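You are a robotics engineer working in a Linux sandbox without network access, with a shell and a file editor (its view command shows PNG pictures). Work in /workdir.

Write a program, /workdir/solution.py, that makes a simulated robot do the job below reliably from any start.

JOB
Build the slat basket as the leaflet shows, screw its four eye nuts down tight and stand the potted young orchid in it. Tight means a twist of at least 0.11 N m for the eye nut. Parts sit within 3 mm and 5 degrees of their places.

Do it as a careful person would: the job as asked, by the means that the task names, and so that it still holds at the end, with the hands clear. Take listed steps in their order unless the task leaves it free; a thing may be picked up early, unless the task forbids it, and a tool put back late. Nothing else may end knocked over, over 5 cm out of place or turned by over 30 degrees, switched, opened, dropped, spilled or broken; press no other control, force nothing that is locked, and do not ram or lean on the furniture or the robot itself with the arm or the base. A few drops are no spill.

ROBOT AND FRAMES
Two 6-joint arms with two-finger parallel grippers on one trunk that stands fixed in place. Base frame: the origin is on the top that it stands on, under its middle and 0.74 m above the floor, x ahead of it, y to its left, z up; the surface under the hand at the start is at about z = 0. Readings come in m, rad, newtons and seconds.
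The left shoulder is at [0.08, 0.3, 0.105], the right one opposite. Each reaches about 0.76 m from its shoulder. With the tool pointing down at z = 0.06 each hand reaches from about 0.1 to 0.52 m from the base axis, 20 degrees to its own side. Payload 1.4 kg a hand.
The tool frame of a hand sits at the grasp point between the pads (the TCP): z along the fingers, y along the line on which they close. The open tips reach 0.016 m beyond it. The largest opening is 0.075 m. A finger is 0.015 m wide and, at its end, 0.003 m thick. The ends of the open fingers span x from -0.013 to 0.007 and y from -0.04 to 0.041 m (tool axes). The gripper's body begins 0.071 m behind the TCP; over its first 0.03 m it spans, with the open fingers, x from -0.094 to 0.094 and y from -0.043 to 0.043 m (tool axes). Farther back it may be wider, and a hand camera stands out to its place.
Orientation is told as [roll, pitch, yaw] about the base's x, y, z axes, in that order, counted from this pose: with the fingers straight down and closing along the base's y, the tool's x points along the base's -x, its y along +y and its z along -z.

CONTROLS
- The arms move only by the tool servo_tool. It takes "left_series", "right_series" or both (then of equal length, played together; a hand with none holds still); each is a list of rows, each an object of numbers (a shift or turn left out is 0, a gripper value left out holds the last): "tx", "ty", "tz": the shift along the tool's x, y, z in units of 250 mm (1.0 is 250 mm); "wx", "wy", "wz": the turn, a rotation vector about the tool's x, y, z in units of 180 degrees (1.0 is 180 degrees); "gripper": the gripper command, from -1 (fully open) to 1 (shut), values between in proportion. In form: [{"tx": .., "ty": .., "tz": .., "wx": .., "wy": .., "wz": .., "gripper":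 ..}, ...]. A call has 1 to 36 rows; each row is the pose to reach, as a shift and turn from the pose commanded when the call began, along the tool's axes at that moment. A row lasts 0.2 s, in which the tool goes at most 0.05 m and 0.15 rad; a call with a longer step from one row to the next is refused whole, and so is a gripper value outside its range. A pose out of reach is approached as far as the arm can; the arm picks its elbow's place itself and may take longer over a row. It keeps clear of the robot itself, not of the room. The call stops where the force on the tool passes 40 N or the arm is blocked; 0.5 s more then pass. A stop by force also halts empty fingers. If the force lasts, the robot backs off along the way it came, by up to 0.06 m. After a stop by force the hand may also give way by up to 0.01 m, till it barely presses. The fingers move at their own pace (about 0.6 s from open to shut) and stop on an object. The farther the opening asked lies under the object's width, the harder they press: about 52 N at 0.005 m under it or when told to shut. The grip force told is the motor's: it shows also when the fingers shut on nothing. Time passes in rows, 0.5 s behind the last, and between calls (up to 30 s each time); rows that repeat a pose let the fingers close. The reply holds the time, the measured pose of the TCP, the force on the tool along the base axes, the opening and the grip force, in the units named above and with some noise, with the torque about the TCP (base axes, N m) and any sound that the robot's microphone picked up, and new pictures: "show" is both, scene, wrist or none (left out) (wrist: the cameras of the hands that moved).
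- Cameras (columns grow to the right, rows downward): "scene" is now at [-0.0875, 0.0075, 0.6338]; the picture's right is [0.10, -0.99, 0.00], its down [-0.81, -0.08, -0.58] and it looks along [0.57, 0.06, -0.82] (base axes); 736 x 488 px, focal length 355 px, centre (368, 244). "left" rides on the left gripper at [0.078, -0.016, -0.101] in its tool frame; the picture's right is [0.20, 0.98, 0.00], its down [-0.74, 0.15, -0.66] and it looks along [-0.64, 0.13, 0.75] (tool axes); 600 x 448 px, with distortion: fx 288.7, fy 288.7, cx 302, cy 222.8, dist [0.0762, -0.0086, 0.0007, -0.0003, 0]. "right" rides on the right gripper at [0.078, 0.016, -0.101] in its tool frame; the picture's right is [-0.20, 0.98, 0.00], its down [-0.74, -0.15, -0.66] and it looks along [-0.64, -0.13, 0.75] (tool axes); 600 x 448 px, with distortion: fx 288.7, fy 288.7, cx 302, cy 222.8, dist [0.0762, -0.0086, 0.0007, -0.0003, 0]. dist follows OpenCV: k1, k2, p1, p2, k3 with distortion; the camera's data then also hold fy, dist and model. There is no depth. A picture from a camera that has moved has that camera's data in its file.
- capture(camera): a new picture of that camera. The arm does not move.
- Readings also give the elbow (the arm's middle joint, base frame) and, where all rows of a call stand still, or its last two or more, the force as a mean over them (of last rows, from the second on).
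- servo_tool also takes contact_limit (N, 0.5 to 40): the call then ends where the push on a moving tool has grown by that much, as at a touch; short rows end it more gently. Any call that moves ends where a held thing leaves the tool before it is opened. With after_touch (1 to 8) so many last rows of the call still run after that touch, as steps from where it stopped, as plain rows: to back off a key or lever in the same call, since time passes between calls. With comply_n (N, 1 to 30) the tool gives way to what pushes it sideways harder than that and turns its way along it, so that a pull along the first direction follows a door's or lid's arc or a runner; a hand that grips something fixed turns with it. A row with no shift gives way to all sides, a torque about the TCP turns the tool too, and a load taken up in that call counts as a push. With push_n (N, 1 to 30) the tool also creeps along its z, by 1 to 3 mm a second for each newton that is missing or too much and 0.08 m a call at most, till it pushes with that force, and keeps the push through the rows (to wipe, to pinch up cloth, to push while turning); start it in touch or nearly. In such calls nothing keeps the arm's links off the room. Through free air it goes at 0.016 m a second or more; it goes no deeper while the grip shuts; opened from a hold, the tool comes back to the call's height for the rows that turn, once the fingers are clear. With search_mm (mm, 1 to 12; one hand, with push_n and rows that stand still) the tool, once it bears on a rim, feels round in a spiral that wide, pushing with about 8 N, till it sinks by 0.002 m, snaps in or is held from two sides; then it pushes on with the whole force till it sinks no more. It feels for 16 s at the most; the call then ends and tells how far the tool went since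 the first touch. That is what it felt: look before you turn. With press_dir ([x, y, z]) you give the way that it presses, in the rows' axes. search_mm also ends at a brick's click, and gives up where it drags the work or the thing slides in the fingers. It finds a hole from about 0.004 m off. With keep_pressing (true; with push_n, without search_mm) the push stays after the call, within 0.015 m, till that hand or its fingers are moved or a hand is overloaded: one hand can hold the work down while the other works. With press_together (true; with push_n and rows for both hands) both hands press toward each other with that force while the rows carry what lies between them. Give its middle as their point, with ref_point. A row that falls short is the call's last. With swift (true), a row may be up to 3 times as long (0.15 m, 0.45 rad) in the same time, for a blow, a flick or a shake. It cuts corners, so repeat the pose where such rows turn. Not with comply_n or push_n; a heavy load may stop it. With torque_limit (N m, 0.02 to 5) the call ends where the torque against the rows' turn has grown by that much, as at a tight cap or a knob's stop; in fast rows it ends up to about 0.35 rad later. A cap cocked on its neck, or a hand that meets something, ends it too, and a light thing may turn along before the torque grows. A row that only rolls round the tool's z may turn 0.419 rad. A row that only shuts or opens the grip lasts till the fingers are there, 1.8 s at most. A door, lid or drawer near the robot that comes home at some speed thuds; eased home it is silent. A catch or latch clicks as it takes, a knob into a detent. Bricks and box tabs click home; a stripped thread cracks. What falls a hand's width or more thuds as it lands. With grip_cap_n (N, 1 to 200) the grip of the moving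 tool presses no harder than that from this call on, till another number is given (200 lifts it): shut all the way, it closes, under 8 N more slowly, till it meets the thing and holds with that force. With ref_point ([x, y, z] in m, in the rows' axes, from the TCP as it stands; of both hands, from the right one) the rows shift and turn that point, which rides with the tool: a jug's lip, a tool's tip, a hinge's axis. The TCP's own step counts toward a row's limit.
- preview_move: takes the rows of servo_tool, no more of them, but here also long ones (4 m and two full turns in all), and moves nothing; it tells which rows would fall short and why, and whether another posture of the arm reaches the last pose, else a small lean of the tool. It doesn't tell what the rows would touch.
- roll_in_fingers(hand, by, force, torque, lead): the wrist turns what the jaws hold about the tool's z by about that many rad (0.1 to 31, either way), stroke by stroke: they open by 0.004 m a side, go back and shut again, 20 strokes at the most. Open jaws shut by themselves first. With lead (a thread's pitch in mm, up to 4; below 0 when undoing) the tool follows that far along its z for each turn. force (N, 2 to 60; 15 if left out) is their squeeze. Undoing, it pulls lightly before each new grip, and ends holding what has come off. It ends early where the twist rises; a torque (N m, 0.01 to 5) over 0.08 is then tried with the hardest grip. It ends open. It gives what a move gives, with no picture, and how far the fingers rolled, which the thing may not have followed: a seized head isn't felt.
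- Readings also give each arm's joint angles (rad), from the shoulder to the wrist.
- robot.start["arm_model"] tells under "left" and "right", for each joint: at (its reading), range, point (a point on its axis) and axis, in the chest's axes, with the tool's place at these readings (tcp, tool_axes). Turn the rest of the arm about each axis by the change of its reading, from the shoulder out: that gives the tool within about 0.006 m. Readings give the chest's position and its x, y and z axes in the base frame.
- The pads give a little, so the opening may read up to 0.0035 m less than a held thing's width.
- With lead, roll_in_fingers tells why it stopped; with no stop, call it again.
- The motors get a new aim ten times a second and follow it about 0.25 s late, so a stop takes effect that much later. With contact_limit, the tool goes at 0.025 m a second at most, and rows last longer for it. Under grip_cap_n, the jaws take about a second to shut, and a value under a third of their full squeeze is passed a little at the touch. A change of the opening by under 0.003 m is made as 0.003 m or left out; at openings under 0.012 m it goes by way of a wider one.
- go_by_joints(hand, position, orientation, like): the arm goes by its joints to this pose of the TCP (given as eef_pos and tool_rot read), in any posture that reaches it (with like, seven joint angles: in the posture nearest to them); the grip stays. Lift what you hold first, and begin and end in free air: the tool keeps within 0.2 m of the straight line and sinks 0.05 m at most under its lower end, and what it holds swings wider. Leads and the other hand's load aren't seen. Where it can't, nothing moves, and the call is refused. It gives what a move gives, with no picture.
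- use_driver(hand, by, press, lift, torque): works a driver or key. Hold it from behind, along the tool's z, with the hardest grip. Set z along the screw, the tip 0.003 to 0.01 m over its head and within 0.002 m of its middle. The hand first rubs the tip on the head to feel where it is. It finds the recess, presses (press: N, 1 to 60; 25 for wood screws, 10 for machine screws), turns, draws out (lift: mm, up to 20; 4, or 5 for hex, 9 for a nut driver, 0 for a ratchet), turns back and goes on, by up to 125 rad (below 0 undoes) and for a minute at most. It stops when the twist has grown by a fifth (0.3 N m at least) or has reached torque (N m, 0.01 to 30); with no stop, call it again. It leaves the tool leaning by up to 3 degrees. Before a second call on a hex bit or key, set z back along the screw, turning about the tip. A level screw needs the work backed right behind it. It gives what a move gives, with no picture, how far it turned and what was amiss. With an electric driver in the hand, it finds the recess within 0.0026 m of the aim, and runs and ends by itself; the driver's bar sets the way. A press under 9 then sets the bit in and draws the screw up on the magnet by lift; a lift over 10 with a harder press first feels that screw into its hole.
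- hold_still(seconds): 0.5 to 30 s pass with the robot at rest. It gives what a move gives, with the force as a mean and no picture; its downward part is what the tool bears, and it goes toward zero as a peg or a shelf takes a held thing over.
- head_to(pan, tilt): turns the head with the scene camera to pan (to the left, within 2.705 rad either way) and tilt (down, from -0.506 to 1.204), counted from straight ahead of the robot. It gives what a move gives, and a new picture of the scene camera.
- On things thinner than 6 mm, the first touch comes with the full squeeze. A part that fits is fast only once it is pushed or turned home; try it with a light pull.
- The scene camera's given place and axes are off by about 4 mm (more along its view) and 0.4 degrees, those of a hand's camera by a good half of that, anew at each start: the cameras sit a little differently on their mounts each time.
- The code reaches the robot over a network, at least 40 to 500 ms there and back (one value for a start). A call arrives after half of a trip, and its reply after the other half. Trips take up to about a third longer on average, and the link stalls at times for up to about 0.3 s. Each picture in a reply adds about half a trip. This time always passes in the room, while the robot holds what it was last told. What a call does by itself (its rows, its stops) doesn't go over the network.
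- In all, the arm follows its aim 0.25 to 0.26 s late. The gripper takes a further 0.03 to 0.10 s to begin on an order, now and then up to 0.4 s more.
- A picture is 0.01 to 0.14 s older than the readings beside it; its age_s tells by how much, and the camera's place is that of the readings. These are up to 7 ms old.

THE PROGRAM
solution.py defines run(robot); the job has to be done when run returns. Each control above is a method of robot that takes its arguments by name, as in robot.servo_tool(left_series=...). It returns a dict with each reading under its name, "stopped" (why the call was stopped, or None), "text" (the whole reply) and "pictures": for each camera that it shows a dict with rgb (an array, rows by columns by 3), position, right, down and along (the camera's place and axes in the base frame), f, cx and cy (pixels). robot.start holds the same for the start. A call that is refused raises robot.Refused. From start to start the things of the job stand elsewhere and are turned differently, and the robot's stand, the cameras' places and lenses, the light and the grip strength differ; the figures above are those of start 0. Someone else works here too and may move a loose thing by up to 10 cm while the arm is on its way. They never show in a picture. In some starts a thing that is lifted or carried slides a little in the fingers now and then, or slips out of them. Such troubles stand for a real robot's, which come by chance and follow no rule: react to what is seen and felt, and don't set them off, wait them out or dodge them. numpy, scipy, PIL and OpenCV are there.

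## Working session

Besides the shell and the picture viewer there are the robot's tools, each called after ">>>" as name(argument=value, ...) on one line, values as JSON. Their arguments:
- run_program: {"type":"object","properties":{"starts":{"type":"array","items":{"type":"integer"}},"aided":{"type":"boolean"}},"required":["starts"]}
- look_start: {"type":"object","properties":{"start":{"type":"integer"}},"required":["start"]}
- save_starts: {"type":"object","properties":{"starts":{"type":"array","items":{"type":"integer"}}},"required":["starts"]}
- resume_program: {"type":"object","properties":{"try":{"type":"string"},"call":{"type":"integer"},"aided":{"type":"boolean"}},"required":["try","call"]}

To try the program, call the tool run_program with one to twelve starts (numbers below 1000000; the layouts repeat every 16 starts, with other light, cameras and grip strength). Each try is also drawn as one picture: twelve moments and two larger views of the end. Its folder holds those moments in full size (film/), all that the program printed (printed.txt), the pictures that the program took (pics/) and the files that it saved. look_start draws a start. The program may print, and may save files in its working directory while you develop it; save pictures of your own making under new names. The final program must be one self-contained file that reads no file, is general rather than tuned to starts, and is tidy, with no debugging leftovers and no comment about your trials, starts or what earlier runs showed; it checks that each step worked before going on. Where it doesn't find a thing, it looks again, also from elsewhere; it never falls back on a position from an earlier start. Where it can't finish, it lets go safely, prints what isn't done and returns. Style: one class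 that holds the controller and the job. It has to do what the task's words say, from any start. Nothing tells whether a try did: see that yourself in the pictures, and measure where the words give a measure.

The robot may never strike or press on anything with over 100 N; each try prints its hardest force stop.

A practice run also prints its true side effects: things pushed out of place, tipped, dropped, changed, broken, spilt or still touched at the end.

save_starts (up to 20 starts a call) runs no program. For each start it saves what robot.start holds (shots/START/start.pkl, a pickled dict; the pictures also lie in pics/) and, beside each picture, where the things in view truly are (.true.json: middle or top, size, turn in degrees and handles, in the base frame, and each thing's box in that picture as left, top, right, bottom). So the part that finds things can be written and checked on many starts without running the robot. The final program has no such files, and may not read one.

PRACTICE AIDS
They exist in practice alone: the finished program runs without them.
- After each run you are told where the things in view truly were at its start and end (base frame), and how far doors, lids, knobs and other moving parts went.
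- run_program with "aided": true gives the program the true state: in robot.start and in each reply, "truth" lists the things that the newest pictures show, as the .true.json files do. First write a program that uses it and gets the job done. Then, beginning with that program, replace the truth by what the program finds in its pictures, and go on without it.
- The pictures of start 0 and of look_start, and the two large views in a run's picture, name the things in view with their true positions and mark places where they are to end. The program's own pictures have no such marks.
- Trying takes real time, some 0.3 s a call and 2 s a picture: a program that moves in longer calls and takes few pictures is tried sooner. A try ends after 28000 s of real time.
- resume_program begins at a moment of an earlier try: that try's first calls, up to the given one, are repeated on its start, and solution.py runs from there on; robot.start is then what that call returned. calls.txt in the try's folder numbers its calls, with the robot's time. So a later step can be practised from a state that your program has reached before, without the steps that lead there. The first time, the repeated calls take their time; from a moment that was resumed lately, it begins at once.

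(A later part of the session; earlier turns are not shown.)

```bash
cd /workdir; cat src/b_vision.py
```

```text
# ---------------------------------------------------------------- pictures

def picture_pose(picture):
    axes = np.array([picture['right'], picture['down'], picture['along']]).T
    return frame(Rotation.from_matrix(axes).as_matrix(), picture['position'])


def make_view(picture, pose):
    """A picture prepared for matching, with the camera's pose and lens."""
    rgb = np.asarray(picture['rgb'], np.float32)
    return SimpleNamespace(
        pose=pose, focal=np.array([picture['f'], picture.get('fy', picture['f'])]),
        centre=np.array([picture['cx'], picture['cy']]), lens=np.array(picture.get('dist', np.zeros(5)), float),
        rgb=rgb, tones=cv2.GaussianBlur(16 * np.sqrt(rgb), (0, 0), 0.7), colours=colour_maps(rgb),
        open=np.ones(rgb.shape[:2], np.uint8), hand=None)


def colour_maps(rgb):
    """For each part colour, how well each pixel matches it (0 to 1), judged against the green top."""
    logs = np.log(cv2.GaussianBlur(rgb, (0, 0), 0.8) + 6)
    red, yellow = logs[..., 0] - logs[..., 1], logs[..., 1] - logs[..., 2]
    top = (red < np.percentile(red, 25)) & (logs[..., 1] > 3.3)
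    if top.any():
        red, yellow = red - np.median(red[top]), yellow - np.median(yellow[top])

    def above(values, limit, softness):
        return np.clip((values - limit) / softness + 0.5, 0, 1)

    warm = above(red + 0.6 * yellow, 0.27, 0.1)
    brass = above(yellow - 0.5 * red, 0.25, 0.12) * above(red, 0.1, 0.1)
    ruddy = above(red - yellow, 0.21, 0.1)
    maps = {NOTHING: 1 - warm, PALE: warm * (1 - ruddy) * (1 - brass), DARK: warm * ruddy, BRASS: brass,
            GREEN: above(-abs(red + 0.02), -0.1, 0.04) * above(-abs(yellow), -0.2, 0.08),
            ANY: above(red + 0.6 * yellow, 0.3, 0.55)}
    return np.stack([maps[k] for k in range(len(maps))]).astype(np.float32)


def project(view, points):
    """Pixels of points given in the base frame; far outside the picture where they are out of view."""
    local = (points - view.pose[:3, 3]) @ view.pose[:3, :3]
    depth = np.maximum(local[..., 2], 1e-3)
    x, y = np.clip(local[..., 0] / depth, -2, 2), np.clip(local[..., 1] / depth, -2, 2)
    k1, k2, p1, p2, k3 = view.lens
    r2 = np.minimum(x * x + y * y, 3)
    gain = 1 + r2 * (k1 + r2 * (k2 + r2 * k3))
    bent = np.stack([x * gain + 2 * p1 * x * y + p2 * (r2 + 2 * x * x),
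                     y * gain + p1 * (r2 + 2 * y * y) + 2 * p2 * x * y], axis=-1)
    return bent * view.focal + view.centre


def sample(image, pixels):
    if not pixels.size:
        return np.zeros(pixels.shape[:-1] + image.shape[2:], image.dtype)
    pixels = pixels.astype(np.float32)
    grid = pixels if pixels.ndim == 3 else pixels[:, None]
    values = cv2.remap(image, grid, None, cv2.INTER_LINEAR, borderMode=cv2.BORDER_CONSTANT)
    return values if pixels.ndim == 3 else values[:, 0]


def cover(view, points, margin):
    """Mark the picture as hidden behind the convex body with these corners."""
    points = points[(points - view.pose[:3, 3]) @ view.pose[:3, 2] > 0.005]
    if len(points):
        hull = cv2.convexHull(np.round(project(view, points)).astype(np.int32))
        cv2.fillConvexPoly(view.open, hull, 0)
        cv2.polylines(view.open, [hull], True, 0, 2 * margin + 1)


def hide(view, things):
    """Mark the picture as hidden behind these things."""
    for thing in things:
        for piece in thing.shape.pieces:
            cover(view, place(thing.pose, piece), 1)


def in_sight(view, points, others=()):
    """Which points lie in the picture and are hidden neither by the robot nor by the other things."""
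    pixels = project(view, points)
    height, width = view.open.shape
    seen = (pixels > 4).all(1) & (pixels < [width - 5, height - 5]).all(1) & (points[:, 2] > -0.02)
    seen &= sample(view.open, pixels) > 0
    for shape, pose in others:
        back = inv(pose)
        eye, local = place(back, view.pose[:3, 3]), place(back, points)
        for shift in 0.0015 * np.vstack([view.pose[:3, :2].T, -view.pose[:3, :2].T]) @ pose[:3, :3]:
            seen &= cast(shape, eye, local + shift)[0] > 1
    return seen


def probes(view, shape, pose, others=()):
    """Points (in the shape's frame) just either side of its edges, with the colour due there."""
    eye = place(inv(pose), view.pose[:3, 3])
    points, tangents = outline(shape, eye)
    reach = np.maximum(0.0018, 1.6 * norm(points - eye, axis=1, keepdims=True) / view.focal[0])
    side = unit(np.cross(tangents, points - eye)) * reach
    points = np.vstack([points + side, points - side])
    points = points[in_sight(view, place(pose, points), others)]
    colours = cast(shape, eye, points)[1]
    for other, where in others:
        behind = cast(other, place(inv(where), view.pose[:3, 3]), place(inv(where) @ pose, points))[1]
        colours = np.where(colours == NOTHING, behind, colours)
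    return points[colours != ANY], colours[colours != ANY]


def colour_match(view, points, colours, poses):
    """For each pose, the mean over the due colours of how well the picture shows them."""
    pixels = project(view, place(poses, points))
    seen = sample(view.open, pixels)
    kinds = [k for k in np.unique(colours) if (colours == k).sum() > 3]
    weights = np.sqrt([(colours == k).sum() for k in kinds])
    scores = [np.where(seen[:, colours == k], sample(view.colours[k], pixels[:, colours == k]), 0.4).mean(1)
              for k in kinds]
    return weights @ np.array(scores) / weights.sum() if kinds else np.zeros(len(poses))


def rough_poses(view, shape, guess, covariance, others, rng):
    """A few poses near the guess at which the shape's colours match the picture best."""
    points, colours = probes(view, shape, guess, others)
    if len(points) < 20:
        return []
    few = rng.permutation(len(points))[:300]
    points, colours = points[few], colours[few]
    root = np.linalg.cholesky(covariance)

    def merit(draws):
        return colour_match(view, points, colours, nudge(guess, draws @ root.T)) - 0.002 * (draws ** 2).sum(1)

    draws = 1.3 * rng.normal(size=(1200, 6))
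    draws = draws[np.argsort(-merit(draws))[:60]]
    spots = project(view, place(nudge(guess, draws @ root.T), points[:20]))
    found, left = [], np.ones(len(draws), bool)
    while left.any() and len(found) < 3:
        best = np.argmax(left)
        left &= norm(spots - spots[best], axis=2).mean(1) > 6
        draw = draws[best]
        for size in (0.5, 0.3, 0.2, 0.1):
            near = draw + size * rng.normal(size=(120, 6)) * (np.arange(120) > 0)[:, None]
            draw = near[np.argmax(merit(near))]
        found.append(nudge(guess, root @ draw))
    return found


def find_edges(view, pixels, normals, radius):
    """Along each normal, the distance to the clearest colour step nearby and its strength."""
    steps = np.arange(-radius - 1, radius + 1.01, 0.5)
    line = pixels[:, None] + steps[None, :, None] * normals[:, None]
    along = (normals[:, ::-1] * [-1, 1])[:, None]
    profile = sum(sample(view.tones, line + k * along) for k in (-1, 0, 1)) / 3
    slope, steps = norm(profile[:, 2:] - profile[:, :-2], axis=2), steps[1:-1]
    peaks = (slope[:, 1:-1] >= slope[:, :-2]) & (slope[:, 1:-1] >= slope[:, 2:])
    merit = peaks * np.sqrt(slope[:, 1:-1]) * np.exp(-0.5 * (steps[1:-1] / radius) ** 2)
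    rows, best = np.arange(len(pixels)), merit.argmax(1) + 1
    before, at, after = slope[rows, best - 1], slope[rows, best], slope[rows, best + 1]
    fine = 0.25 * (before - after) / np.minimum(before - 2 * at + after, -1e-6)
    return steps[best] + np.clip(fine, -0.5, 0.5), at * peaks.any(1)


def refine(view, shape, pose, guess, covariance, others=(), radii=(5, 4, 3, 2, 2, 1.5, 1.5)):
    """Pull the shape's edges onto those of the picture, starting from the pose."""
    prior = inv(covariance)
    for radius in radii:
        points, tangents = outline(shape, place(inv(pose), view.pose[:3, 3]))
        points, tangents = place(pose, points), tangents @ pose[:3, :3].T
        seen = in_sight(view, points, others) & ((points[:, 2] > 0.004) | (not shape.boxes))
        if seen.sum() < 15:
            return None
        points, tangents = points[seen], tangents[seen]
        pixels = project(view, points)
        slopes = np.stack([project(view, points + 1e-5 * axis) - pixels for axis in EYE], axis=2) / 1e-5
        normals = unit(np.einsum('nij,nj->ni', slopes, tangents)[:, ::-1] * [1, -1])
        gaps, strength = find_edges(view, pixels, normals, radius)
        push = np.einsum('ni,nij->nj', normals, slopes)
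        rows = np.c_[np.cross(points - pose[:3, 3], push), push]
        trust = np.clip((strength - 1.5) / 6, 0, 1) / EDGE_NOISE ** 2
        step = np.zeros(6)
        for scale in (radius / 2, radius / 3, radius / 4):
            weights = trust / (1 + ((gaps - rows @ step) / scale) ** 2)
            information = rows.T @ (rows * weights[:, None])
            step = np.linalg.solve(information + prior, rows.T @ (weights * gaps) - prior @ offset(guess, pose))
        pose = nudge(pose, step)
    shift = offset(guess, pose)
    on_edge = (abs(gaps - rows @ step) < 0.7) & (strength > 2.5)
    colour = colour_match(view, *probes(view, shape, pose, others), pose[None])[0]
    return SimpleNamespace(pose=pose, information=information, count=len(points), edges=on_edge.mean(),
                           colour=colour, surprise=shift @ prior @ shift)


def locate(view, shape, guess, covariance, others=()):
    """The best fit of the shape near the guess, or None if the picture doesn't show it there."""
    def worth(fit):
        return merit(fit) - 0.002 * fit.surprise

    def fits_from(starts):
        return list(filter(None, (refine(each, shape, start, guess, covariance, others) for start in starts for each in views)))

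    views = [view]
    if shape.beads:  # the glint on a brass ring hardly shows in blue
        views.append(SimpleNamespace(**{**vars(view), 'tones': view.tones * np.float32([0.35, 0.35, 1.7])}))
    fits = fits_from([guess, *rough_poses(view, shape, guess, covariance, others, np.random.default_rng(0))])
    best = max(fits, key=worth, default=None)
    if best and best.edges < 0.9 and len(shape.boxes) == 1:  # little but its holes holds a slat lengthwise
        fits += fits_from(best.pose @ flat(np.array([-9, -6, -3, 3, 6, 9]) / 1000, 0))
    return max((fit for fit in fits if fit.edges > 0.5 and fit.colour > 0.5 and fit.surprise < 60), key=worth, default=None)


# ---------------------------------------------------------------- the table from above

def from_above(view, images, level, hidden):
    """Pictures laid out over the grid at a height, with a stand-in value where the view is blocked."""
    pixels = project(view, GRID + level * UP)
    seen = sample(view.open, pixels) > 0
    return [np.where(seen, sample(image, pixels), np.float32(hidden)) for image in images]


def cells(points):
    """Rows and columns of the grid under these points."""
    index = np.rint((points[..., :2] - GRID[0, 0, :2]) / CELL).astype(int)
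    return np.clip(index[..., 0], 0, GRID.shape[0] - 1), np.clip(index[..., 1], 0, GRID.shape[1] - 1)


def disc(radius):
    return cv2.getStructuringElement(cv2.MORPH_ELLIPSE, (2 * round(radius / CELL) + 1,) * 2)


def distances(free):
    """How far each cell is from the nearest one that isn't free."""
    return CELL * cv2.distanceTransform(free.astype(np.uint8), cv2.DIST_L2, 5)


def stamp(heights, points):
    """Raise a height map to the top of a convex body."""
    mask = np.zeros(heights.shape, np.uint8)
    cv2.fillConvexPoly(mask, cv2.convexHull(np.stack(cells(points)[::-1], axis=1).astype(np.int32)), 1)
    np.maximum(heights, mask * np.float32(points[:, 2].max()), out=heights)


def closeness(points, field):
    """For each set of points, the cost of how far it reaches into the field's margins."""
    under = cells(points)
    return sum(cost * np.clip((heights[under] - points[..., 2] - 0.003).max(-1) / 0.004, 0, 1)
               for cost, heights in zip(MARGINS.values(), field))


def screened(points, eyes, heights):
    """Whether the lines of sight between points and eyes pass under a height map."""
    along = (points + share * (eyes - points) for share in np.linspace(0.25, 1, 14) ** 2)
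    return np.any([heights[cells(spots)] > spots[..., 2] for spots in along], axis=0)


def sightings(view, half, colour, level, within, count):
    """Feet, the likeliest first, at which a patch of this half size shows in the colour with the
    green top round it."""
    inner, outer = from_above(view, view.colours[[colour, GREEN]], level, 0)
    spots = GRID[within & (cv2.blur(inner, (3, 3)) > 0.2)]
    spots = spots[np.random.default_rng(0).permutation(len(spots))[:2500]]
    inner = np.maximum(inner, from_above(view, [0 * view.colours[colour]], level, 0.4)[0])
    lattice = np.array(list(itertools.product(*(np.linspace(-1, 1, 3 + int(size / 0.012)) for size in half), [0])))
    core = lattice * [*half, 0] * 0.8
    rim = lattice[abs(lattice).max(1) == 1] * np.add([*half, 0], 0.016)
    yaws = np.arange(0, np.pi, np.pi / 36) if max(half) > 0.03 else np.zeros(1)
    scores = np.array([sum(weight * image[cells(spots[:, None] + points @ about(2, yaw).T)].mean(1)
                           for weight, image, points in ((1, inner, core), (0.5, outer, rim))) for yaw in yaws])
    best, feet = scores.max(0), []
    while len(feet) < count and best.max(initial=0) > 0.6:
        foot = flat(*spots[best.argmax(), :2], yaws[scores[:, best.argmax()].argmax()])
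        best[(abs(place(inv(foot), spots)[:, :2]) < np.add(half, 0.016)).all(1)] = 0
        feet.append(foot)
    return feet


def silhouette_match(view, shape, pose):
    """How well a small shape's silhouette matches the picture nearby, and its pose where it does so best."""
    eye, step, back = view.pose[:3, 3], 0.0015, inv(pose)
    middle = place(pose, np.vstack(shape.pieces).mean(0))
    across = unit(np.cross(middle - eye, view.pose[:3, 1]))
    axes = np.array([across, unit(np.cross(middle - eye, across))]) * step
    screen = middle + np.stack(np.mgrid[-26:27, -26:27], axis=-1) @ axes
    pixels = project(view, screen)
    image = sample(view.colours[ANY], pixels) * sample(view.open, pixels)
    window = screen[8:-8, 8:-8]
    filled = np.isfinite(cast(shape, place(back, eye), place(back, window.reshape(-1, 3)))[0])
    blur = 1.1 * norm(middle - eye) / view.focal[0] / step
    template = cv2.GaussianBlur(filled.reshape(window.shape[:2]).astype(np.float32), (0, 0), blur)
    scores = cv2.matchTemplate(image, template, cv2.TM_CCOEFF_NORMED)
    ray = middle + np.subtract(np.unravel_index(scores.argmax(), scores.shape), 8) @ axes - eye
    return scores.max(), frame(EYE, eye + ray * (middle - eye)[2] / ray[2] - middle) @ pose


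def holes_show(view, pose):
    """How much darker than the wood the darkest spot near the ends of a slat's upper face is; None if hidden."""
    ends = [place(pose, np.outer(side * np.linspace(0.036, 0.062, 27), EYE[0])) + LAYER / 2 * UP for side in (-1, 1)]
    light = [sample(view.rgb.sum(2), project(view, end)) + 10 for end in ends if in_sight(view, end).mean() > 0.8]
    return max((1 - np.percentile(line[line > 10], 5) / np.median(line) for line in light), default=None)


def merit(fit):
    return fit.edges + fit.colour


def identify(view, forms, foot):
    """The part that the picture shows near this foot, in which of its forms and just where; or None."""
    if forms[0].kind == 'nut':
        found = [(*silhouette_match(view, form.shape, foot @ flat(0, 0, yaw) @ form.rest), form)
                 for form in forms for yaw in np.arange(0, form.period, np.pi / 18)]
        match, pose, form = max(found, key=lambda entry: entry[0] + entry[2].favour)
        score = 2 * match
    else:
        fit = locate(view, forms[0].shape, foot @ forms[0].rest, spread(0.01, 0.06, 0.006, 0.001))
        if not fit or fit.colour < 0.75:
            return None
        score, form, pose = merit(fit), forms[0], fit.pose
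    return SimpleNamespace(form=form, shape=form.shape, pose=grounded(pose @ inv(form.rest)) @ form.rest, merit=score)


def fixtures(view):
    """Heights of what else stands on the table, and of the walls: whatever isn't seen to be green
    top, as high as it could be for all that the view shows."""
    green = from_above(view, [view.colours[GREEN]], 0, 0)[0] > 0.5
    _, labels, stats, _ = cv2.connectedComponentsWithStats(cv2.erode(green.astype(np.uint8), disc(0.008)))
    large = (labels > 0) & (stats[labels, cv2.CC_STAT_AREA] > 0.01 / CELL ** 2)
    if not large.any():
        raise Setback('the table top is not in view')
    room = np.zeros(green.shape, np.float32)
    stamp(room, np.vstack([GRID[large], GRID[large] - EYE[0]]) + UP)
    room = cv2.dilate(room, disc(0.008)) > 0
    taken = (from_above(view, [view.colours[GREEN]], 0, 1)[0] < 0.5) & room & (GRID[..., 0] > 0.1)
    taken = cv2.morphologyEx(taken.astype(np.uint8), cv2.MORPH_OPEN, disc(0.008)) > 0
    heights, standing = np.zeros(green.shape, np.float32), taken
    for level in np.arange(0.01, 0.3, 0.01):
        heights[standing] = level
        standing = standing & (from_above(view, [view.colours[GREEN]], level, 0)[0] < 0.5)
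    return np.where(room, np.minimum(heights, 0.03 + 2.5 * distances(taken)), np.float32(1))
```

```bash
cd /workdir; cat src/m_arm.py src/n_world.py
```

```text
class BasketBuilder:
    """Controls both arms and does the job."""

    def __init__(self, robot):
        self.robot = robot
        self.reply = robot.start
        self.arms = {hand: arm_geometry(robot.start, hand) for hand in HANDS}
        for hand, arm in self.arms.items():
            arm.shift, arm.errors, arm.doubt = np.zeros(3), np.zeros(len(ERROR_SIZES)), np.diag(ERROR_SIZES ** 2)
            arm.aim = self.read_pose(hand)
            arm.mount = inv(arm.aim) @ picture_pose(robot.start['pictures'][hand])
            arm.sightings, arm.stands, arm.shunned, arm.calibrated = [], [], [], False
            arm.load, arm.parked, arm.rests = None, False, 1
        self.basket = SimpleNamespace(form=FLOOR, shape=FLOOR.shape, pose=None, seats=[], nuts=[], loose=False)
        self.parts, self.dismissed, self.unused, self.idle = [], [], dict(COUNTS), 0
        self.fixtures, self.chosen_site, self.sited = np.zeros(GRID.shape[:2], np.float32), None, False

    @property
    def site(self):
        """Where the basket is built."""
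        return self.basket.pose if self.sited else self.chosen_site

    # ------------------------------------------------------------ readings and calibration

    def call(self, control, **arguments):
        self.reply = {**self.reply, 'pictures': {}, **getattr(self.robot, control)(**arguments)}
        return self.reply

    def read_pose(self, hand):
        rotation = Rotation.from_euler('xyz', self.reply[hand + '_tool_rot']).as_matrix() @ DOWN
        return frame(rotation, self.reply[hand + '_eef_pos'] + self.arms[hand].shift)

    def angles(self, hand):
        arm = self.arms[hand]
        return true_angles(arm, inverse(arm, self.read_pose(hand))[0], arm.errors)

    def tool(self, hand):
        """Where the tool is, as far as the calibration tells."""
        return forward(self.arms[hand], self.angles(hand))[0]

    def opening(self, hand):
        return self.reply[hand + '_grip_width']

    def motor_angles(self, hand, angles):
        """What the motors have to read for the joints to be at these angles."""
        arm = self.arms[hand]
        read = np.array(angles, float)
        for _ in range(3):
            read = read + angles - true_angles(arm, read, arm.errors)
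        return read

    def look(self, hand):
        """The hand camera's view, from the last reply if that holds one."""
        if hand not in self.reply.get('pictures', {}):
            self.call('capture', camera=hand)
        arm, picture = self.arms[hand], self.reply['pictures'][hand]
        read = inverse(arm, frame(EYE, arm.shift) @ picture_pose(picture) @ inv(arm.mount))[0]
        view = make_view(picture, camera_pose(arm, read, arm.errors))
        view.hand, view.read = hand, read
        view.tool = forward(arm, true_angles(arm, read, arm.errors))[0]
        for side in (-1, 1):
            finger = (FINGER + [0, self.opening(hand) / 2 + 0.001, 0]) * [1, side, 1]
            cover(view, place(view.tool, finger), 3)
        cover(view, place(view.tool, RAIL), 5)
        return view

    def seen_doubt(self, view, pose, doubt):
        """Covariance of where a thing of known pose appears, owing to the arm's play and to this
        doubt about its errors."""
        arm = self.arms[view.hand]
        relative = inv(view.pose) @ pose
        slopes = np.array([offset(pose, camera_pose(arm, view.read, arm.errors + 1e-4 * one) @ relative)
                           for one in np.eye(len(ERROR_SIZES))]).T / 1e-4
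        play = slopes[:, :6] * PLAY
        return slopes @ doubt @ slopes.T + play @ play.T + spread(0.001, 0.001, 0.0002, 0.0002)

    def learn_errors(self, view, fit):
        """Take in a sighting of the basket; solve anew for the arm's errors and for where the basket
        stood in each round of sightings."""
        arm, count = self.arms[view.hand], len(ERROR_SIZES)
        noise = self.seen_doubt(view, fit.pose, 0 * arm.doubt) + inv(fit.information + inv(spread(0.1, 0.1, 0.1, 0.1)))
        arm.sightings.append((view.read, inv(view.pose) @ fit.pose, np.linalg.cholesky(inv(noise)).T, len(arm.stands) - 1))
        read, seen, weight, which = (np.array(column) for column in zip(*arm.sightings))
        guesses = np.r_[0 * ERROR_SIZES, np.ravel(arm.stands)]
        sizes = np.r_[ERROR_SIZES, [0.008, 0.008, 0.02] * len(arm.stands)]

        def misfit(scaled):
            values = guesses + sizes * scaled
            poses = camera_pose(arm, read, values[:count]) @ seen
            due = values[count:].reshape(-1, 3)[which]
            steps = np.c_[rotvec(poses[:, :3, :3] @ about(2, -due[:, 2])), poses[:, :3, 3] - due * [1, 1, 0]]
            steps = np.einsum('nij,nj->ni', weight, steps)
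            return np.r_[(steps / (1 + (steps ** 2).sum(1, keepdims=True) / 30) ** 0.25).ravel(), scaled]

        result = least_squares(misfit, np.r_[arm.errors / ERROR_SIZES, np.zeros(len(sizes) - count)], max_nfev=25)
        values = guesses + sizes * result.x
        arm.errors, arm.limits = values[:count], arm.ranges + values[:6, None]
        arm.doubt = (inv(result.jac.T @ result.jac) * np.outer(sizes, sizes))[:count, :count]
        self.basket.pose = flat(*values[-3:])

    # ------------------------------------------------------------ moving

    def servo(self, hand, poses, opening=None, after=0, look=False, free=False, **options):
        """Play these poses (as the motors read them), one a row, and change the opening after so many.
        In free air the place where the tool comes to rest tells its aim. True if nothing stopped it."""
        arm = self.arms[hand]
        for begin in range(0, len(poses), 36):
            part, rows = poses[begin:begin + 36], []
            for number, step in enumerate(inv(arm.aim) @ np.array(part), begin):
                values = np.r_[step[:3, 3] / 0.25, rotvec(step[:3, :3]) / np.pi].round(7)
                rows.append(dict(zip(('tx', 'ty', 'tz', 'wx', 'wy', 'wz'), values.tolist())))
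                if opening is not None and number >= after:
                    rows[-1]['gripper'] = float(np.clip(1 - 2 * opening / WIDEST, -1, 1))
            show = 'wrist' if look and begin + 36 >= len(poses) else 'none'
            reply = self.call('servo_tool', **{hand + '_series': rows}, show=show, **options)
            if reply['stopped'] or 'out of reach' in reply['text']:
                arm.aim, arm.rests = self.read_pose(hand), 0
                return False
            arm.aim = part[-1]
        if free:
            arm.rests += 1
            arm.aim = nudge(arm.aim, offset(arm.aim, self.read_pose(hand)) / min(arm.rests, 12))
        return True

    def set_opening(self, hand, opening, **options):
        self.servo(hand, [self.arms[hand].aim] * 3, opening, **options)

    def rows_along(self, hand, angles, pace, start):
        """Rows from a pose (as read) through these joint angles, spaced by the pace (1 is the fastest)."""
        arm = self.arms[hand]
        read = np.vstack([inverse(arm, start)[0], self.motor_angles(hand, angles)])
        fine = np.vstack([np.linspace(a, b, 20, endpoint=False) for a, b in zip(read, read[1:])] + [read[-1:]])
        poses = forward(arm, fine)[0]
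        turns = norm(rotvec(poses[1:, :3, :3] @ np.swapaxes(poses[:-1, :3, :3], 1, 2)), axis=1)
        effort = np.maximum(norm(np.diff(poses[:, :3, 3], axis=0), axis=1) / 0.045, turns / 0.135)
        effort = np.r_[0, np.cumsum(effort / np.repeat(np.broadcast_to(pace, len(angles)), 20) + 1e-9)]
        marks = np.linspace(0, effort[-1], int(effort[-1]) + 2)[1:]
        return list(forward(arm, np.array([np.interp(marks, effort, joint) for joint in fine.T]).T)[0])

    def line(self, hand, goal):
        """Joint angles along the straight way to a pose."""
        start = self.tool(hand)
        step = offset(start, goal)
        count = 1 + int(max(norm(step[:3]) / 0.1, norm(step[3:]) / 0.01))
        angles, margins = inverse(self.arms[hand], nudge(start, np.arange(1, count + 1)[:, None] / count * step))
        if margins.min() < -0.03:
            raise Setback('a pose is out of reach')
        return angles

    def move(self, hand, goal, pace=0.4, **options):
        """Go straight to a pose in free air and come to rest there."""
        rows = self.rows_along(hand, self.line(hand, goal), pace, self.arms[hand].aim)
        self.arrive(hand, rows + rows[-1:], **options)

    def arrive(self, hand, rows, **options):
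        arrived = self.servo(hand, rows, free=True, **options)
        self.check_load(hand)
        if not arrived:
            self.arms[hand].shunned.append(rows[-1])
            raise Setback('the arm was stopped on its way')

    def glide(self, hand, goal, pace, **options):
        """Go straight to a pose, keeping the tool's present lag behind its aim. True if nothing stopped it."""
        start = self.read_pose(hand)
        lag = offset(start, self.arms[hand].aim)
        rows = self.rows_along(hand, self.line(hand, goal), pace, start)
        return self.servo(hand, [nudge(row, lag) for row in rows], **options)

    def settle(self, hand, goal, within, tries):
        """Take out what is left of the way to a pose."""
        for _ in range(tries):
            miss = offset(self.tool(hand), goal)
            if norm(miss[3:5]) < within and abs(miss[5]) < 2 * within and norm(miss[:3]) < 0.01:
                return
            self.glide(hand, goal, 0.3)

    def lower(self, hand, goal, beyond, pace, limit, **options):
        """Go down to a pose and a little beyond it, till something is touched. How far above the pose that is."""
        gap = np.inf
        for _ in range(4):
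            untouched = self.glide(hand, raised(goal, -beyond), pace, contact_limit=limit, **options)
            before, gap = gap, self.tool(hand)[2, 3] - goal[2, 3]
            if untouched or gap < 0.0015 or before - gap < 0.001:
                break
        return gap

    def press(self, hand, goal):
        """Go down to a pose, or bear lightly on what is met before it, and take a picture."""
        gap = self.lower(hand, goal, 0, 0.07, 5)
        self.servo(hand, [raised(self.arms[hand].aim, -0.0016 * (gap > 0.002))], look=True)

    def check_load(self, hand):
        """Make sure that the load is in the fingers; if not, open them before they catch hold of it anyhow."""
        load = self.arms[hand].load
        if load and not -0.004 < self.opening(hand) - load.form.width < 0.004:
            self.arms[hand].load = None
            self.set_opening(hand, load.form.opening)
            raise Setback(f'the {load.form.kind} is not in the fingers')
    # ------------------------------------------------------------ finding things

    def things(self, but=None):
        """The basket and the loose parts, as far as they stand on the table."""
        loads = [but, *(arm.load for arm in self.arms.values())]
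        return [thing for thing in (self.basket, *self.parts)
                if thing.pose is not None and all(thing is not load for load in loads)]

    def forget(self, thing):
        self.parts = [part for part in self.parts if part is not thing]

    def dismiss(self, thing):
        """Forget a part, and be less ready to see one like it in that place."""
        self.forget(thing)
        self.dismissed.append(thing)

    def leniency(self):
        """By how much a merit may fall short, now that the job has not got on for some steps."""
        return 0.04 * min(self.idle, 6)

    def missing(self, kind):
        return max(self.unused[kind] - sum(part.form.kind == kind for part in self.parts), 0)

    def hide_robot(self, view):
        """Mark what the head's column and the arms hide from a camera."""
        cover(view, np.vstack([end + 0.04 * BALL for end in np.array([(0, 0, 0), (-0.1, 0, 0.35)])]), 2)
        for hand, arm in self.arms.items():
            cover(view, np.vstack([arm.foot + z * UP + 0.048 * BALL for z in (0, 0.095)]), 2)
            if not view.hand:
                tool, joints = forward(arm, self.angles(hand))
                for ends in zip(joints, joints[1:]):
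                    cover(view, np.vstack([end + 0.045 * BALL for end in ends]), 2)
                cover(view, place(tool, np.vstack([PALM, FINGER_EDGES])), 2)

    def within_reach(self):
        nearest = np.min([norm(GRID - arm.base, axis=2) for arm in self.arms.values()], axis=0)
        return (nearest < 0.68) & (GRID[..., 0] > -0.1)

    def find_basket(self, view):
        """Find the basket in this view, first at its last known place, and tell whether it is there."""
        basket = self.basket

        def guesses():
            if basket.pose is not None:
                yield [basket.pose]
            level = FLOOR_TOP + LAYER * len(basket.seats) / 4
            for foot in sightings(view, FLOOR.patch, ANY, level, self.within_reach(), 5):
                yield [foot @ flat(0, 0, quarter * np.pi / 2) for quarter in range(4 if basket.seats else 2)]

        def worth(fit):
            return merit(fit) - (0.04 * norm(offset(basket.pose, fit.pose)[:3]) if basket.seats else 0)

        for poses in guesses():
            fits = [locate(view, basket.shape, pose, spread(0.01, 0.08, 0.008, 0.001)) for pose in poses]
            best = max(filter(None, fits), key=worth, default=None)
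            if best and merit(best) > LIKELY - self.leniency():
                basket.pose = grounded(best.pose)
                return True
        return False

    def find_parts(self, view):
        """Add the loose parts that this view shows to those already known."""
        def worth(part):
            doubts = sum(other.form.kind == part.form.kind and apart(other.pose, part.pose) < 0.04 for other in self.dismissed)
            return part.merit - 0.2 * min(doubts, 2)

        hide(view, self.things())
        for kind, forms in FORMS.items():
            if self.missing(kind):
                form = forms[0]
                feet = sightings(view, form.patch, form.colour, form.level, self.within_reach(), self.missing(kind) + 4)
                for part in sorted(filter(None, (identify(view, forms, foot) for foot in feet)), key=worth, reverse=True):
                    points = place(part.pose, np.vstack(part.shape.pieces))
                    shown = in_sight(view, 0.7 * points + 0.3 * points.mean(0)).mean() > 0.4
                    alone = all(apart(part.pose, thing.pose) > 0.015 for thing in self.things())
                    if shown and alone and self.missing(kind) and worth(part) > SURE - self.leniency():
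                        self.parts.append(part)
                        hide(view, [part])

    def scene_view(self, pan, tilt):
        picture = self.call('head_to', pan=pan, tilt=tilt)['pictures']['scene']
        view = make_view(picture, picture_pose(picture))
        self.hide_robot(view)
        return view

    def may_be_there(self, view, part):
        """Whether a known part is hidden from this view, or seen in its place."""
        others = [(other.shape, other.pose) for other in self.things(but=part)]
        if in_sight(view, place(part.pose, np.vstack(part.shape.pieces)), others).mean() < 0.7:
            return True
        found = identify(view, [part.form], grounded(part.pose @ inv(part.form.rest)))
        return bool(found) and found.merit > LIKELY and apart(found.pose, part.pose) < 0.02

    def survey(self):
        """Find the basket, the loose parts and whatever else stands on the table."""
        for hand in HANDS:
            self.park(hand)
        view = self.scene_view(0.0, 1.0)
        if not (self.find_basket(view) or any(self.find_basket(self.scene_view(*head)) for head in ((0.3, 0.85), (-0.3, 1.15)))):
            raise Setback('the basket is not to be seen')
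        self.parts = [part for part in self.parts if self.may_be_there(view, part)]
        self.find_parts(view)
        self.fixtures = fixtures(view)
        if any(map(self.missing, COUNTS)):
            self.search(view)
            hide(view, self.parts)
            self.fixtures = fixtures(view)

    def lookouts(self, hand, spots):
        """Tool poses in free air all round an arm, and for each which of these spots its camera sees from there."""
        arm, field = self.arms[hand], self.field()
        swing, reach, roll, height, tilt, lean = np.random.default_rng(self.idle).uniform(
            (-1.5, 0.14, -np.pi, 0.13, -0.4, -0.3), (1.5, 0.5, np.pi, 0.2, 0.5, 0.3), (1500, 6)).T
        poses = flat(*arm.base[:2], swing) @ flat(reach, 0, roll, height) @ frame(about(1, -tilt) @ about(0, lean) @ DOWN)
        poses = poses[self.rate(hand, poses, WIDEST, field) < 1][:200]
        cameras = poses @ arm.mount
        x, y, depth = np.moveaxis(place(inv(cameras), spots), -1, 0)
        framed = (abs(x) < 0.7 * depth) & (abs(y + 0.25 * depth) < 0.3 * depth) & (depth < 0.35)
        return poses, framed & ~screened(spots, cameras[:, None, :3, 3], field[0] * (field[0] > 0.06))

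    def search(self, scene):
        """Look for the missing parts with the hands' cameras, each time where most can be seen of what
        was hidden from the scene's view, or had a part's colour in it."""
        green, warm = from_above(scene, scene.colours[[GREEN, ANY]], 0.005, 0)
        bare = self.field([])
        vacant = (self.field()[0] == bare[0]) & (bare[2] < 0.1)
        central = np.where(GRID[..., 0] > 0.08, 1, 0.2) / (1 + (norm(GRID - (0.3, 0, 0), axis=2) / 0.42) ** 10)
        doubts = (vacant * central * (1 - green + 4 * warm))[::4, ::4]
        spots, doubts = GRID[::4, ::4][doubts > 0.03], doubts[doubts > 0.03]
        lookouts = {hand: self.lookouts(hand, spots) for hand in HANDS}
        for _ in range(6 + self.idle):
            gains = {hand: seen @ doubts * (0.6 if self.arms[hand].parked else 1) for hand, (_, seen) in lookouts.items()}
            hand = max(HANDS, key=lambda each: gains[each].max(initial=0))
            pose, seen = (column[gains[hand].argmax()] for column in lookouts[hand])
            doubts[seen] *= 0.2
            self.calibrate(hand)
            self.travel(hand, pose, WIDEST, look=True)
            view = self.look(hand)
            self.hide_robot(view)
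            self.find_parts(view)
            if not any(map(self.missing, COUNTS)):
                return

    def beside(self, pose, but):
        """Shapes and poses of the tall things near a pose."""
        return [(thing.shape, thing.pose) for thing in self.things(but)
                if thing.form.kind in ('floor', 'orchid') and apart(thing.pose, pose) < 0.2]

    def sight(self, view, thing, side, yaw, turns=(0,)):
        """The fit of a thing in a hand's view, within these errors of its known pose (or of that pose
        turned by one of these angles); or None."""
        arm, others = self.arms[view.hand], self.beside(thing.pose, thing)
        if arm.load:
            others.append((arm.load.shape, view.tool @ arm.load.held))
        doubt = self.seen_doubt(view, thing.pose, arm.doubt) + spread(0.003, yaw, side, 0.001)
        fits = [locate(view, thing.shape, thing.pose @ flat(0, 0, angle), doubt, others) for angle in turns]
        return max((fit for fit in fits if fit and merit(fit) > LIKELY), key=merit, default=None)

    def sight_load(self, view):
        """Find out how the load sits in the fingers."""
        self.check_load(view.hand)
        load = self.arms[view.hand].load
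        axes = np.kron(np.eye(2), view.tool[:3, :3])
        doubt = axes @ np.diag(np.square(load.form.play)) @ axes.T
        for start, widen in ((load.taken, 1), (load.held, 1 if load.form.kind == 'nut' else 16)):
            fit = locate(view, load.shape, view.tool @ start, widen * doubt, self.beside(view.tool, load))
            if fit:
                load.held = inv(view.tool) @ fit.pose
                return True
        return False

    def calibrate(self, hand):
        """Learn an arm's errors by looking at the basket from postures as unlike as can be. The arm's
        foot is then taken to stand so that it sees the basket where the other cameras do."""
        arm, basket = self.arms[hand], self.basket
        if arm.calibrated:
            return
        bearing = np.arctan2(*(basket.pose[:2, 3] - arm.base[:2])[::-1])
        yaw, tilt, lean, back, height = np.array(list(itertools.product(
            bearing + np.arange(-3, 4) * 0.45, (0, 0.3, 0.6), (-0.35, 0, 0.35), (-0.02, 0.06, 0.14, 0.22), (0.145, 0.18)))).T
        poses = flat(*basket.pose[:2, 3], yaw) @ frame(about(1, -tilt) @ about(0, lean) @ DOWN, np.c_[-back, 0 * back, height])
        middles = place(inv(poses @ arm.mount), basket.pose[None, :3, 3] + FLOOR_TOP * UP)[:, 0]
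        costs = self.rate(hand, poses, WIDEST, self.field()) + 8 * norm(middles, axis=1)
        costs[(abs(middles[:, :2]) > middles[:, 2:] * [0.5, 0.45]).any(1)] = np.inf
        angles, unlike = inverse(arm, poses)[0], np.full(len(poses), 1.5)
        first, wanted, seen = basket.pose, 3 if len(arm.sightings) > 3 else 5, 0
        for _ in range(wanted + 2):
            best = (costs - 2 * unlike).argmin()
            if seen == wanted or costs[best] > 12:
                break
            unlike, costs[best] = np.minimum(unlike, norm((angles - angles[best]) * [2, 2, 2, 2, 2, 1], axis=1)), np.inf
            self.travel(hand, poses[best], WIDEST, look=True)
            view = self.look(hand)
            turns = (0,) if seen or basket.seats else (0, np.pi / 2)  # from afar, the way its boards run hardly shows
            fit = self.sight(view, basket, 0.003 if seen else 0.008, 0.02, turns)
            if fit and not seen:
                arm.stands.append([*first[:2, 3], yaw_of(fit.pose) + wrap(yaw_of(first) - yaw_of(fit.pose), np.pi / 2)])
            if fit:
                self.learn_errors(view, fit)
                seen += 1
        if seen < 3:
            raise Setback('the basket is not where it was seen')
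        shift = first[:3, 3] - basket.pose[:3, 3]
        arm.base, arm.shift, arm.calibrated = arm.base + shift, arm.shift + shift, True
        arm.aim, basket.pose = frame(EYE, shift) @ arm.aim, frame(EYE, shift) @ basket.pose
```

```bash
cd /workdir; cat src/o_plan.py
```

```text
    # ------------------------------------------------------------ finding room

    def field(self, things=None, table=0.0, extra=()):
        """Height maps of the fixtures, the robot's feet and these things, grown by each of the margins."""
        heights = np.maximum(self.fixtures, np.float32(table))
        for x, top in ((0, 0.12), (-0.03, 0.22), (-0.06, 0.6)):  # the head's column leans back
            stamp(heights, 0.055 * BALL + (x, 0, top))
        for arm in self.arms.values():
            stamp(heights, arm.foot + 0.055 * BALL + 0.1 * UP)
            stamp(heights, arm.foot + np.sign(BALL) * [0.035, 0.1, 0.003])
        things = self.things() if things is None else things
        for shape, pose in [*((thing.shape, thing.pose) for thing in things), *extra]:
            for piece in shape.pieces:
                stamp(heights, place(pose, piece))
        return [cv2.dilate(heights + np.float32(margin) * (heights > 0), disc(margin)) for margin in MARGINS]

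    def crowding(self, hand, angles, opening, field, load=None):
        """The cost of how near hand, arm and load come to other things in these postures."""
        tool, joints = forward(self.arms[hand], angles)
        carried = [PALM] + [(FINGER_EDGES + [0, opening / 2, 0]) * [1, side, 1] for side in (-1, 1)]
        if load:
            carried.append(place(load.held, np.vstack(load.shape.pieces)))
        links = (joints[:, 1:, None] + 0.045 * BALL[8:]).reshape(len(angles), 18, 3)
        return closeness(np.concatenate([place(tool, np.vstack(carried)), links], axis=1), field)

    def rate(self, hand, poses, opening=0.0, field=None, spare=0.0):
        """The cost of tool poses: for being near the arm's limits, the other arm's foot or a pose that has
        failed, for folding, stretching or swinging the arm far, and for being crowded. It is infinite out
        of reach, or within the angle that the joints are to have to spare."""
        arm = self.arms[hand]
        angles, margins = inverse(arm, poses)
        reached = margins > spare + max(0.05 - 0.01 * self.idle, 0.005)
        own, other = (apart(poses, frame(EYE, arm.foot * [1, side, 1])) for side in (1, -1))
        excess = np.stack([angles[..., 2] - 2.35, abs(angles[..., 0]) - 1.6, own - 0.45, 0.17 - other], axis=-1)
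        costs = np.where(reached, 0.08 / np.maximum(margins, 0.05) + np.maximum(excess, 0) @ [15, 5, 10, 250], np.inf)
        for failed in arm.shunned:
            costs += 4 * (norm((poses - failed) * [1, 1, 1, 6], axis=(-2, -1)) < 0.45)
        if field is not None:
            costs[reached] += self.crowding(hand, angles[reached], opening, field)
        return costs

    def ladder(self, hand, pose):
        """Heights and joint angles of steps up from a pose, with the tool leaned outward and drawn in or
        out no more than its reach demands."""
        arm = self.arms[hand]
        outward = unit((pose[:3, 3] - arm.base) * [1, 1, 0])
        lean, draw = (values.ravel() for values in np.meshgrid(np.arange(0, 1, 0.04), np.arange(-0.15, 0.3, 0.01)))
        heights, rungs = [pose[2, 3]], [inverse(arm, pose)[0]]
        for lift in np.arange(0.02, 0.3 - pose[2, 3], 0.02):
            steps = np.c_[np.outer(lean, np.cross(outward, UP)), lift * UP - np.outer(draw, outward)]
            angles, margins = inverse(arm, nudge(pose, steps))
            costs = np.where(margins > 0.03, lean + 6 * abs(draw), np.inf)
            if np.isfinite(costs.min()):
                heights.append(pose[2, 3] + lift)
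                rungs.append(angles[costs.argmin()])
        return np.array(heights), np.array(rungs)

    def travel(self, hand, goal, opening=None, look=False):
        """Go to a pose, or with None to the parking posture, as low as whatever stands in between allows."""
        arm, field, ways = self.arms[hand], self.field(table=0.001), []

        def crowding(angles):
            return self.crowding(hand, angles, max(self.opening(hand), opening or 0), field, arm.load)

        if goal is not None:
            self.park(HANDS[hand == HANDS[0]])
        ladders = self.ladder(hand, self.tool(hand)), (np.ones(1), PARKED[None]) if goal is None else self.ladder(hand, goal)
        for height in np.arange(0.04, 0.32, 0.02):
            up, down = (rungs[:np.searchsorted(heights, height) + 1] for heights, rungs in ladders)
            across = crowding(np.linspace(up[-1], down[-1], 40))
            leaving, nearing = ((costs - np.minimum.accumulate(costs)).max() for costs in map(crowding, (up, down)))
            ways.append((across.max() + 4 * across.mean() + leaving + nearing + 2 * height, leaving, up[1:], down[::-1]))
        cost, leaving, up, down = min(ways, key=lambda way: way[0])
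        if goal is not None and cost - leaving > BLOCKED and self.idle < PATIENCE / 2:
            arm.shunned.append(goal)
            raise Setback('there is no free way to a pose')
        rows = self.rows_along(hand, np.vstack([up, down]), np.r_[[0.7] * len(up), 1, [0.7] * (len(down) - 1)], arm.aim)
        arm.parked = False
        self.arrive(hand, rows + rows[-1:] * look, opening=opening, after=len(rows) // 2, look=look)
        arm.parked = goal is None

    def park(self, hand):
        if not self.arms[hand].parked:
            self.travel(hand, None)

    # ------------------------------------------------------------ choosing

    def ways(self, kind):
        """The places that a thing of this kind can take next, and for each the poses that it has to pass."""
        if kind == 'floor':
            return [None, None], np.array([self.site @ flat(0, 0, flip, [0, 0.03]) for flip in (0, np.pi)])
        places, poses = zip(*ways_in(kind, self.basket.seats, self.basket.nuts))
        return places, self.site @ np.array(poses)

    def way_costs(self, hand, holds, poses, opening, field):
        """The cost of each way for each hold."""
        return self.rate(hand, poses @ inv(holds)[:, None, None], opening, field).mean(2)

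    def grip_costs(self, form, poses, field):
        """By hand, pose and grip: the cost of picking a thing up there, and of getting it to its place from that hold."""
        costs, beside = [], self.field([part for part in self.parts if part.form is not form])
        for hand in HANDS:
            after = np.where(form.fit, 0.0, DETOUR)
            if form.becomes:
                after += DETOUR
            else:
                way = self.way_costs(hand, form.holds[form.fit], self.ways(form.kind)[1], form.width + 0.012, beside)
                after[form.fit] = np.minimum(way.min(1), DETOUR)
            tools = poses[:, None] @ form.grips
            hovers = raised(tools, form.hovers[0])
            unseen = screened(place(poses, [form.middle]), (hovers @ self.arms[hand].mount)[..., :3, 3], field[1] - 0.007)
            costs.append(after + form.costs + 0.3 * self.arms[hand].parked + self.rate(hand, tools, form.opening, field)
                         + self.rate(hand, hovers) / 2 + 8 * unseen)
        return np.array(costs)

    def choose_grip(self, things):
        """The hand, thing and grip that cost least. If all are hemmed in, a neighbour of theirs is chosen."""
        neighbours = [part for part in self.parts if 0 < min(apart(part.pose, thing.pose) for thing in things) < 0.16]
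        for group in (things, neighbours):
            costs = np.array([self.best_grip(thing) for thing in group]).reshape(-1, 3)
            if costs[:, 0].min(initial=np.inf) < BLOCKED:
                best = costs[:, 0].argmin()
                return HANDS[int(costs[best, 1])], group[best], int(costs[best, 2])
        for thing in things:
            self.dismiss(thing)
        raise Setback(f'there is no way to grip the {things[0].form.kind}')

    def best_grip(self, thing):
        costs = self.grip_costs(thing.form, thing.pose[None], self.field(self.things(but=thing)))[:, 0]
        return costs.min(), *np.unravel_index(costs.argmin(), costs.shape)

    def choose_way(self, hand, kind):
        """The place that the load is to take and its pose there (in the site's frame); None if it
        isn't of this kind, or if the hand can't get it there from this hold."""
        load = self.arms[hand].load
        if load.form.kind != kind or load.form.becomes or not load.form.fit[load.grip]:
            return None
        places, poses = self.ways(load.form.kind)
        costs = self.way_costs(hand, load.held[None], poses, load.form.width + 0.012, self.field(self.parts))[0]
        return (places[costs.argmin()], inv(self.site) @ poses[costs.argmin(), 0]) if costs.min() < 2 * DETOUR else None

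    def choose_spot(self, hand):
        """A clear spot for the load from which it is easy to go on: the form it will rest in, its
        foot, and its pose as it is let go."""
        load, rng = self.arms[hand].load, np.random.default_rng(0)
        tipped = load.form.becomes and load.form.fit[load.grip]
        form, releases = (load.form.becomes, load.form.release) if tipped else (load.form, load.form.rest[None])
        field = self.field(extra=[(BUILT, self.site)])
        feet = flat(*rng.uniform((0.05, -0.55, 0), (0.55, 0.55, 2 * np.pi), (4000, 3)).T)
        costs = 2 * closeness(place(feet @ form.rest, np.vstack(form.shape.pieces)), field)
        costs += np.where(apart(feet, load.pose) < 0.12, 3, apart(feet, self.tool(hand)))
        costs += 12 * (apart(feet, self.site) < 1.1 * form.berth)
        feet, costs = feet[costs < 12], costs[costs < 12]
        tools = raised(feet[:, None] @ releases @ inv(load.held), 0.003)
        putting = self.rate(hand, tools, load.form.opening, field) + self.rate(hand, raised(tools, 0.03)) / 2
        costs += putting.min(1)
        few = np.argsort(costs + rng.uniform(0, 3, len(costs)))[:200]
        costs = costs[few] + self.grip_costs(form, feet[few] @ form.rest, field).min((0, 2))
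        if not costs.min(initial=np.inf) < BLOCKED + DETOUR:
            raise Setback(f'there is no room for the {form.kind}')
        best = few[costs.argmin()]
        return form, feet[best], feet[best] @ releases[putting[best].argmin()]

    def in_the_way(self, site):
        """The parts that lie where the basket would stand, or where the hands need room, or that its walls
        would make hard to grip."""
        fields = self.field([], extra=[(BUILT, site)]), self.field([])

        def hindrance(part):
            form, points = part.form, place(inv(site) @ part.pose, np.vstack(part.shape.pieces))
            walled, free = (min((self.rate(hand, part.pose @ form.grips, form.opening, field) + form.costs + DETOUR * ~form.fit).min()
                                for hand in HANDS) for field in fields)
            under = (abs(points[:, :2]).max(1) < LENGTH / 2 + 0.022).any()
            return under or apart(part.pose, site) < form.berth or walled > free + DETOUR + 1

        return [part for part in self.parts if apart(part.pose, site) < 0.3 and hindrance(part)]

    def choose_site(self):
        """Where to build: there the arms reach all seats and rods well, and little has to be moved."""
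        x, y, yaw = (values.ravel() for values in np.meshgrid(
            np.arange(0.2, 0.29, 0.015), np.arange(-0.12, 0.13, 0.03), np.arange(0, np.pi, np.pi / 12)))
        sites, field = np.concatenate([self.basket.pose[None], flat(x, y, yaw)]), self.field([])
        costs = np.r_[0, np.full(len(x), 3.0)] + closeness(place(sites, np.vstack(FLOOR.shape.pieces)), field)
        costs += sum(3 * (apart(sites, part.pose) < part.form.berth) + 1.5 * (apart(sites, part.pose) < 0.11) for part in self.parts)
        for kind, (form, *_) in reversed(FORMS.items()):
            ways, holds = ways_in(kind, [], []), form.holds[form.fit & (form.costs < 0.2)]
            holds = holds[np.unique(holds[:, :3, 2].round(2), axis=0, return_index=True)[1]]
            for spot in {spot for spot, _ in ways}:
                poses = np.array([poses for where, poses in ways if where == spot][::1 + (len(ways) > 20)])
                tools = sites[:, None, None, None] @ (poses @ inv(holds)[:, None, None])
                each = np.array([self.rate(hand, tools, form.width, field, 0.05).mean(3).min((1, 2)) for hand in HANDS])
                costs += np.minimum(each.min(0), 20) + 0.25 * np.minimum(each.max(0), 3)
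                sites, costs = sites[costs < costs.min() + 10], costs[costs < costs.min() + 10]
        return sites[min(np.argsort(costs)[:20], key=lambda best: costs[best] + len(self.in_the_way(sites[best])))]
```

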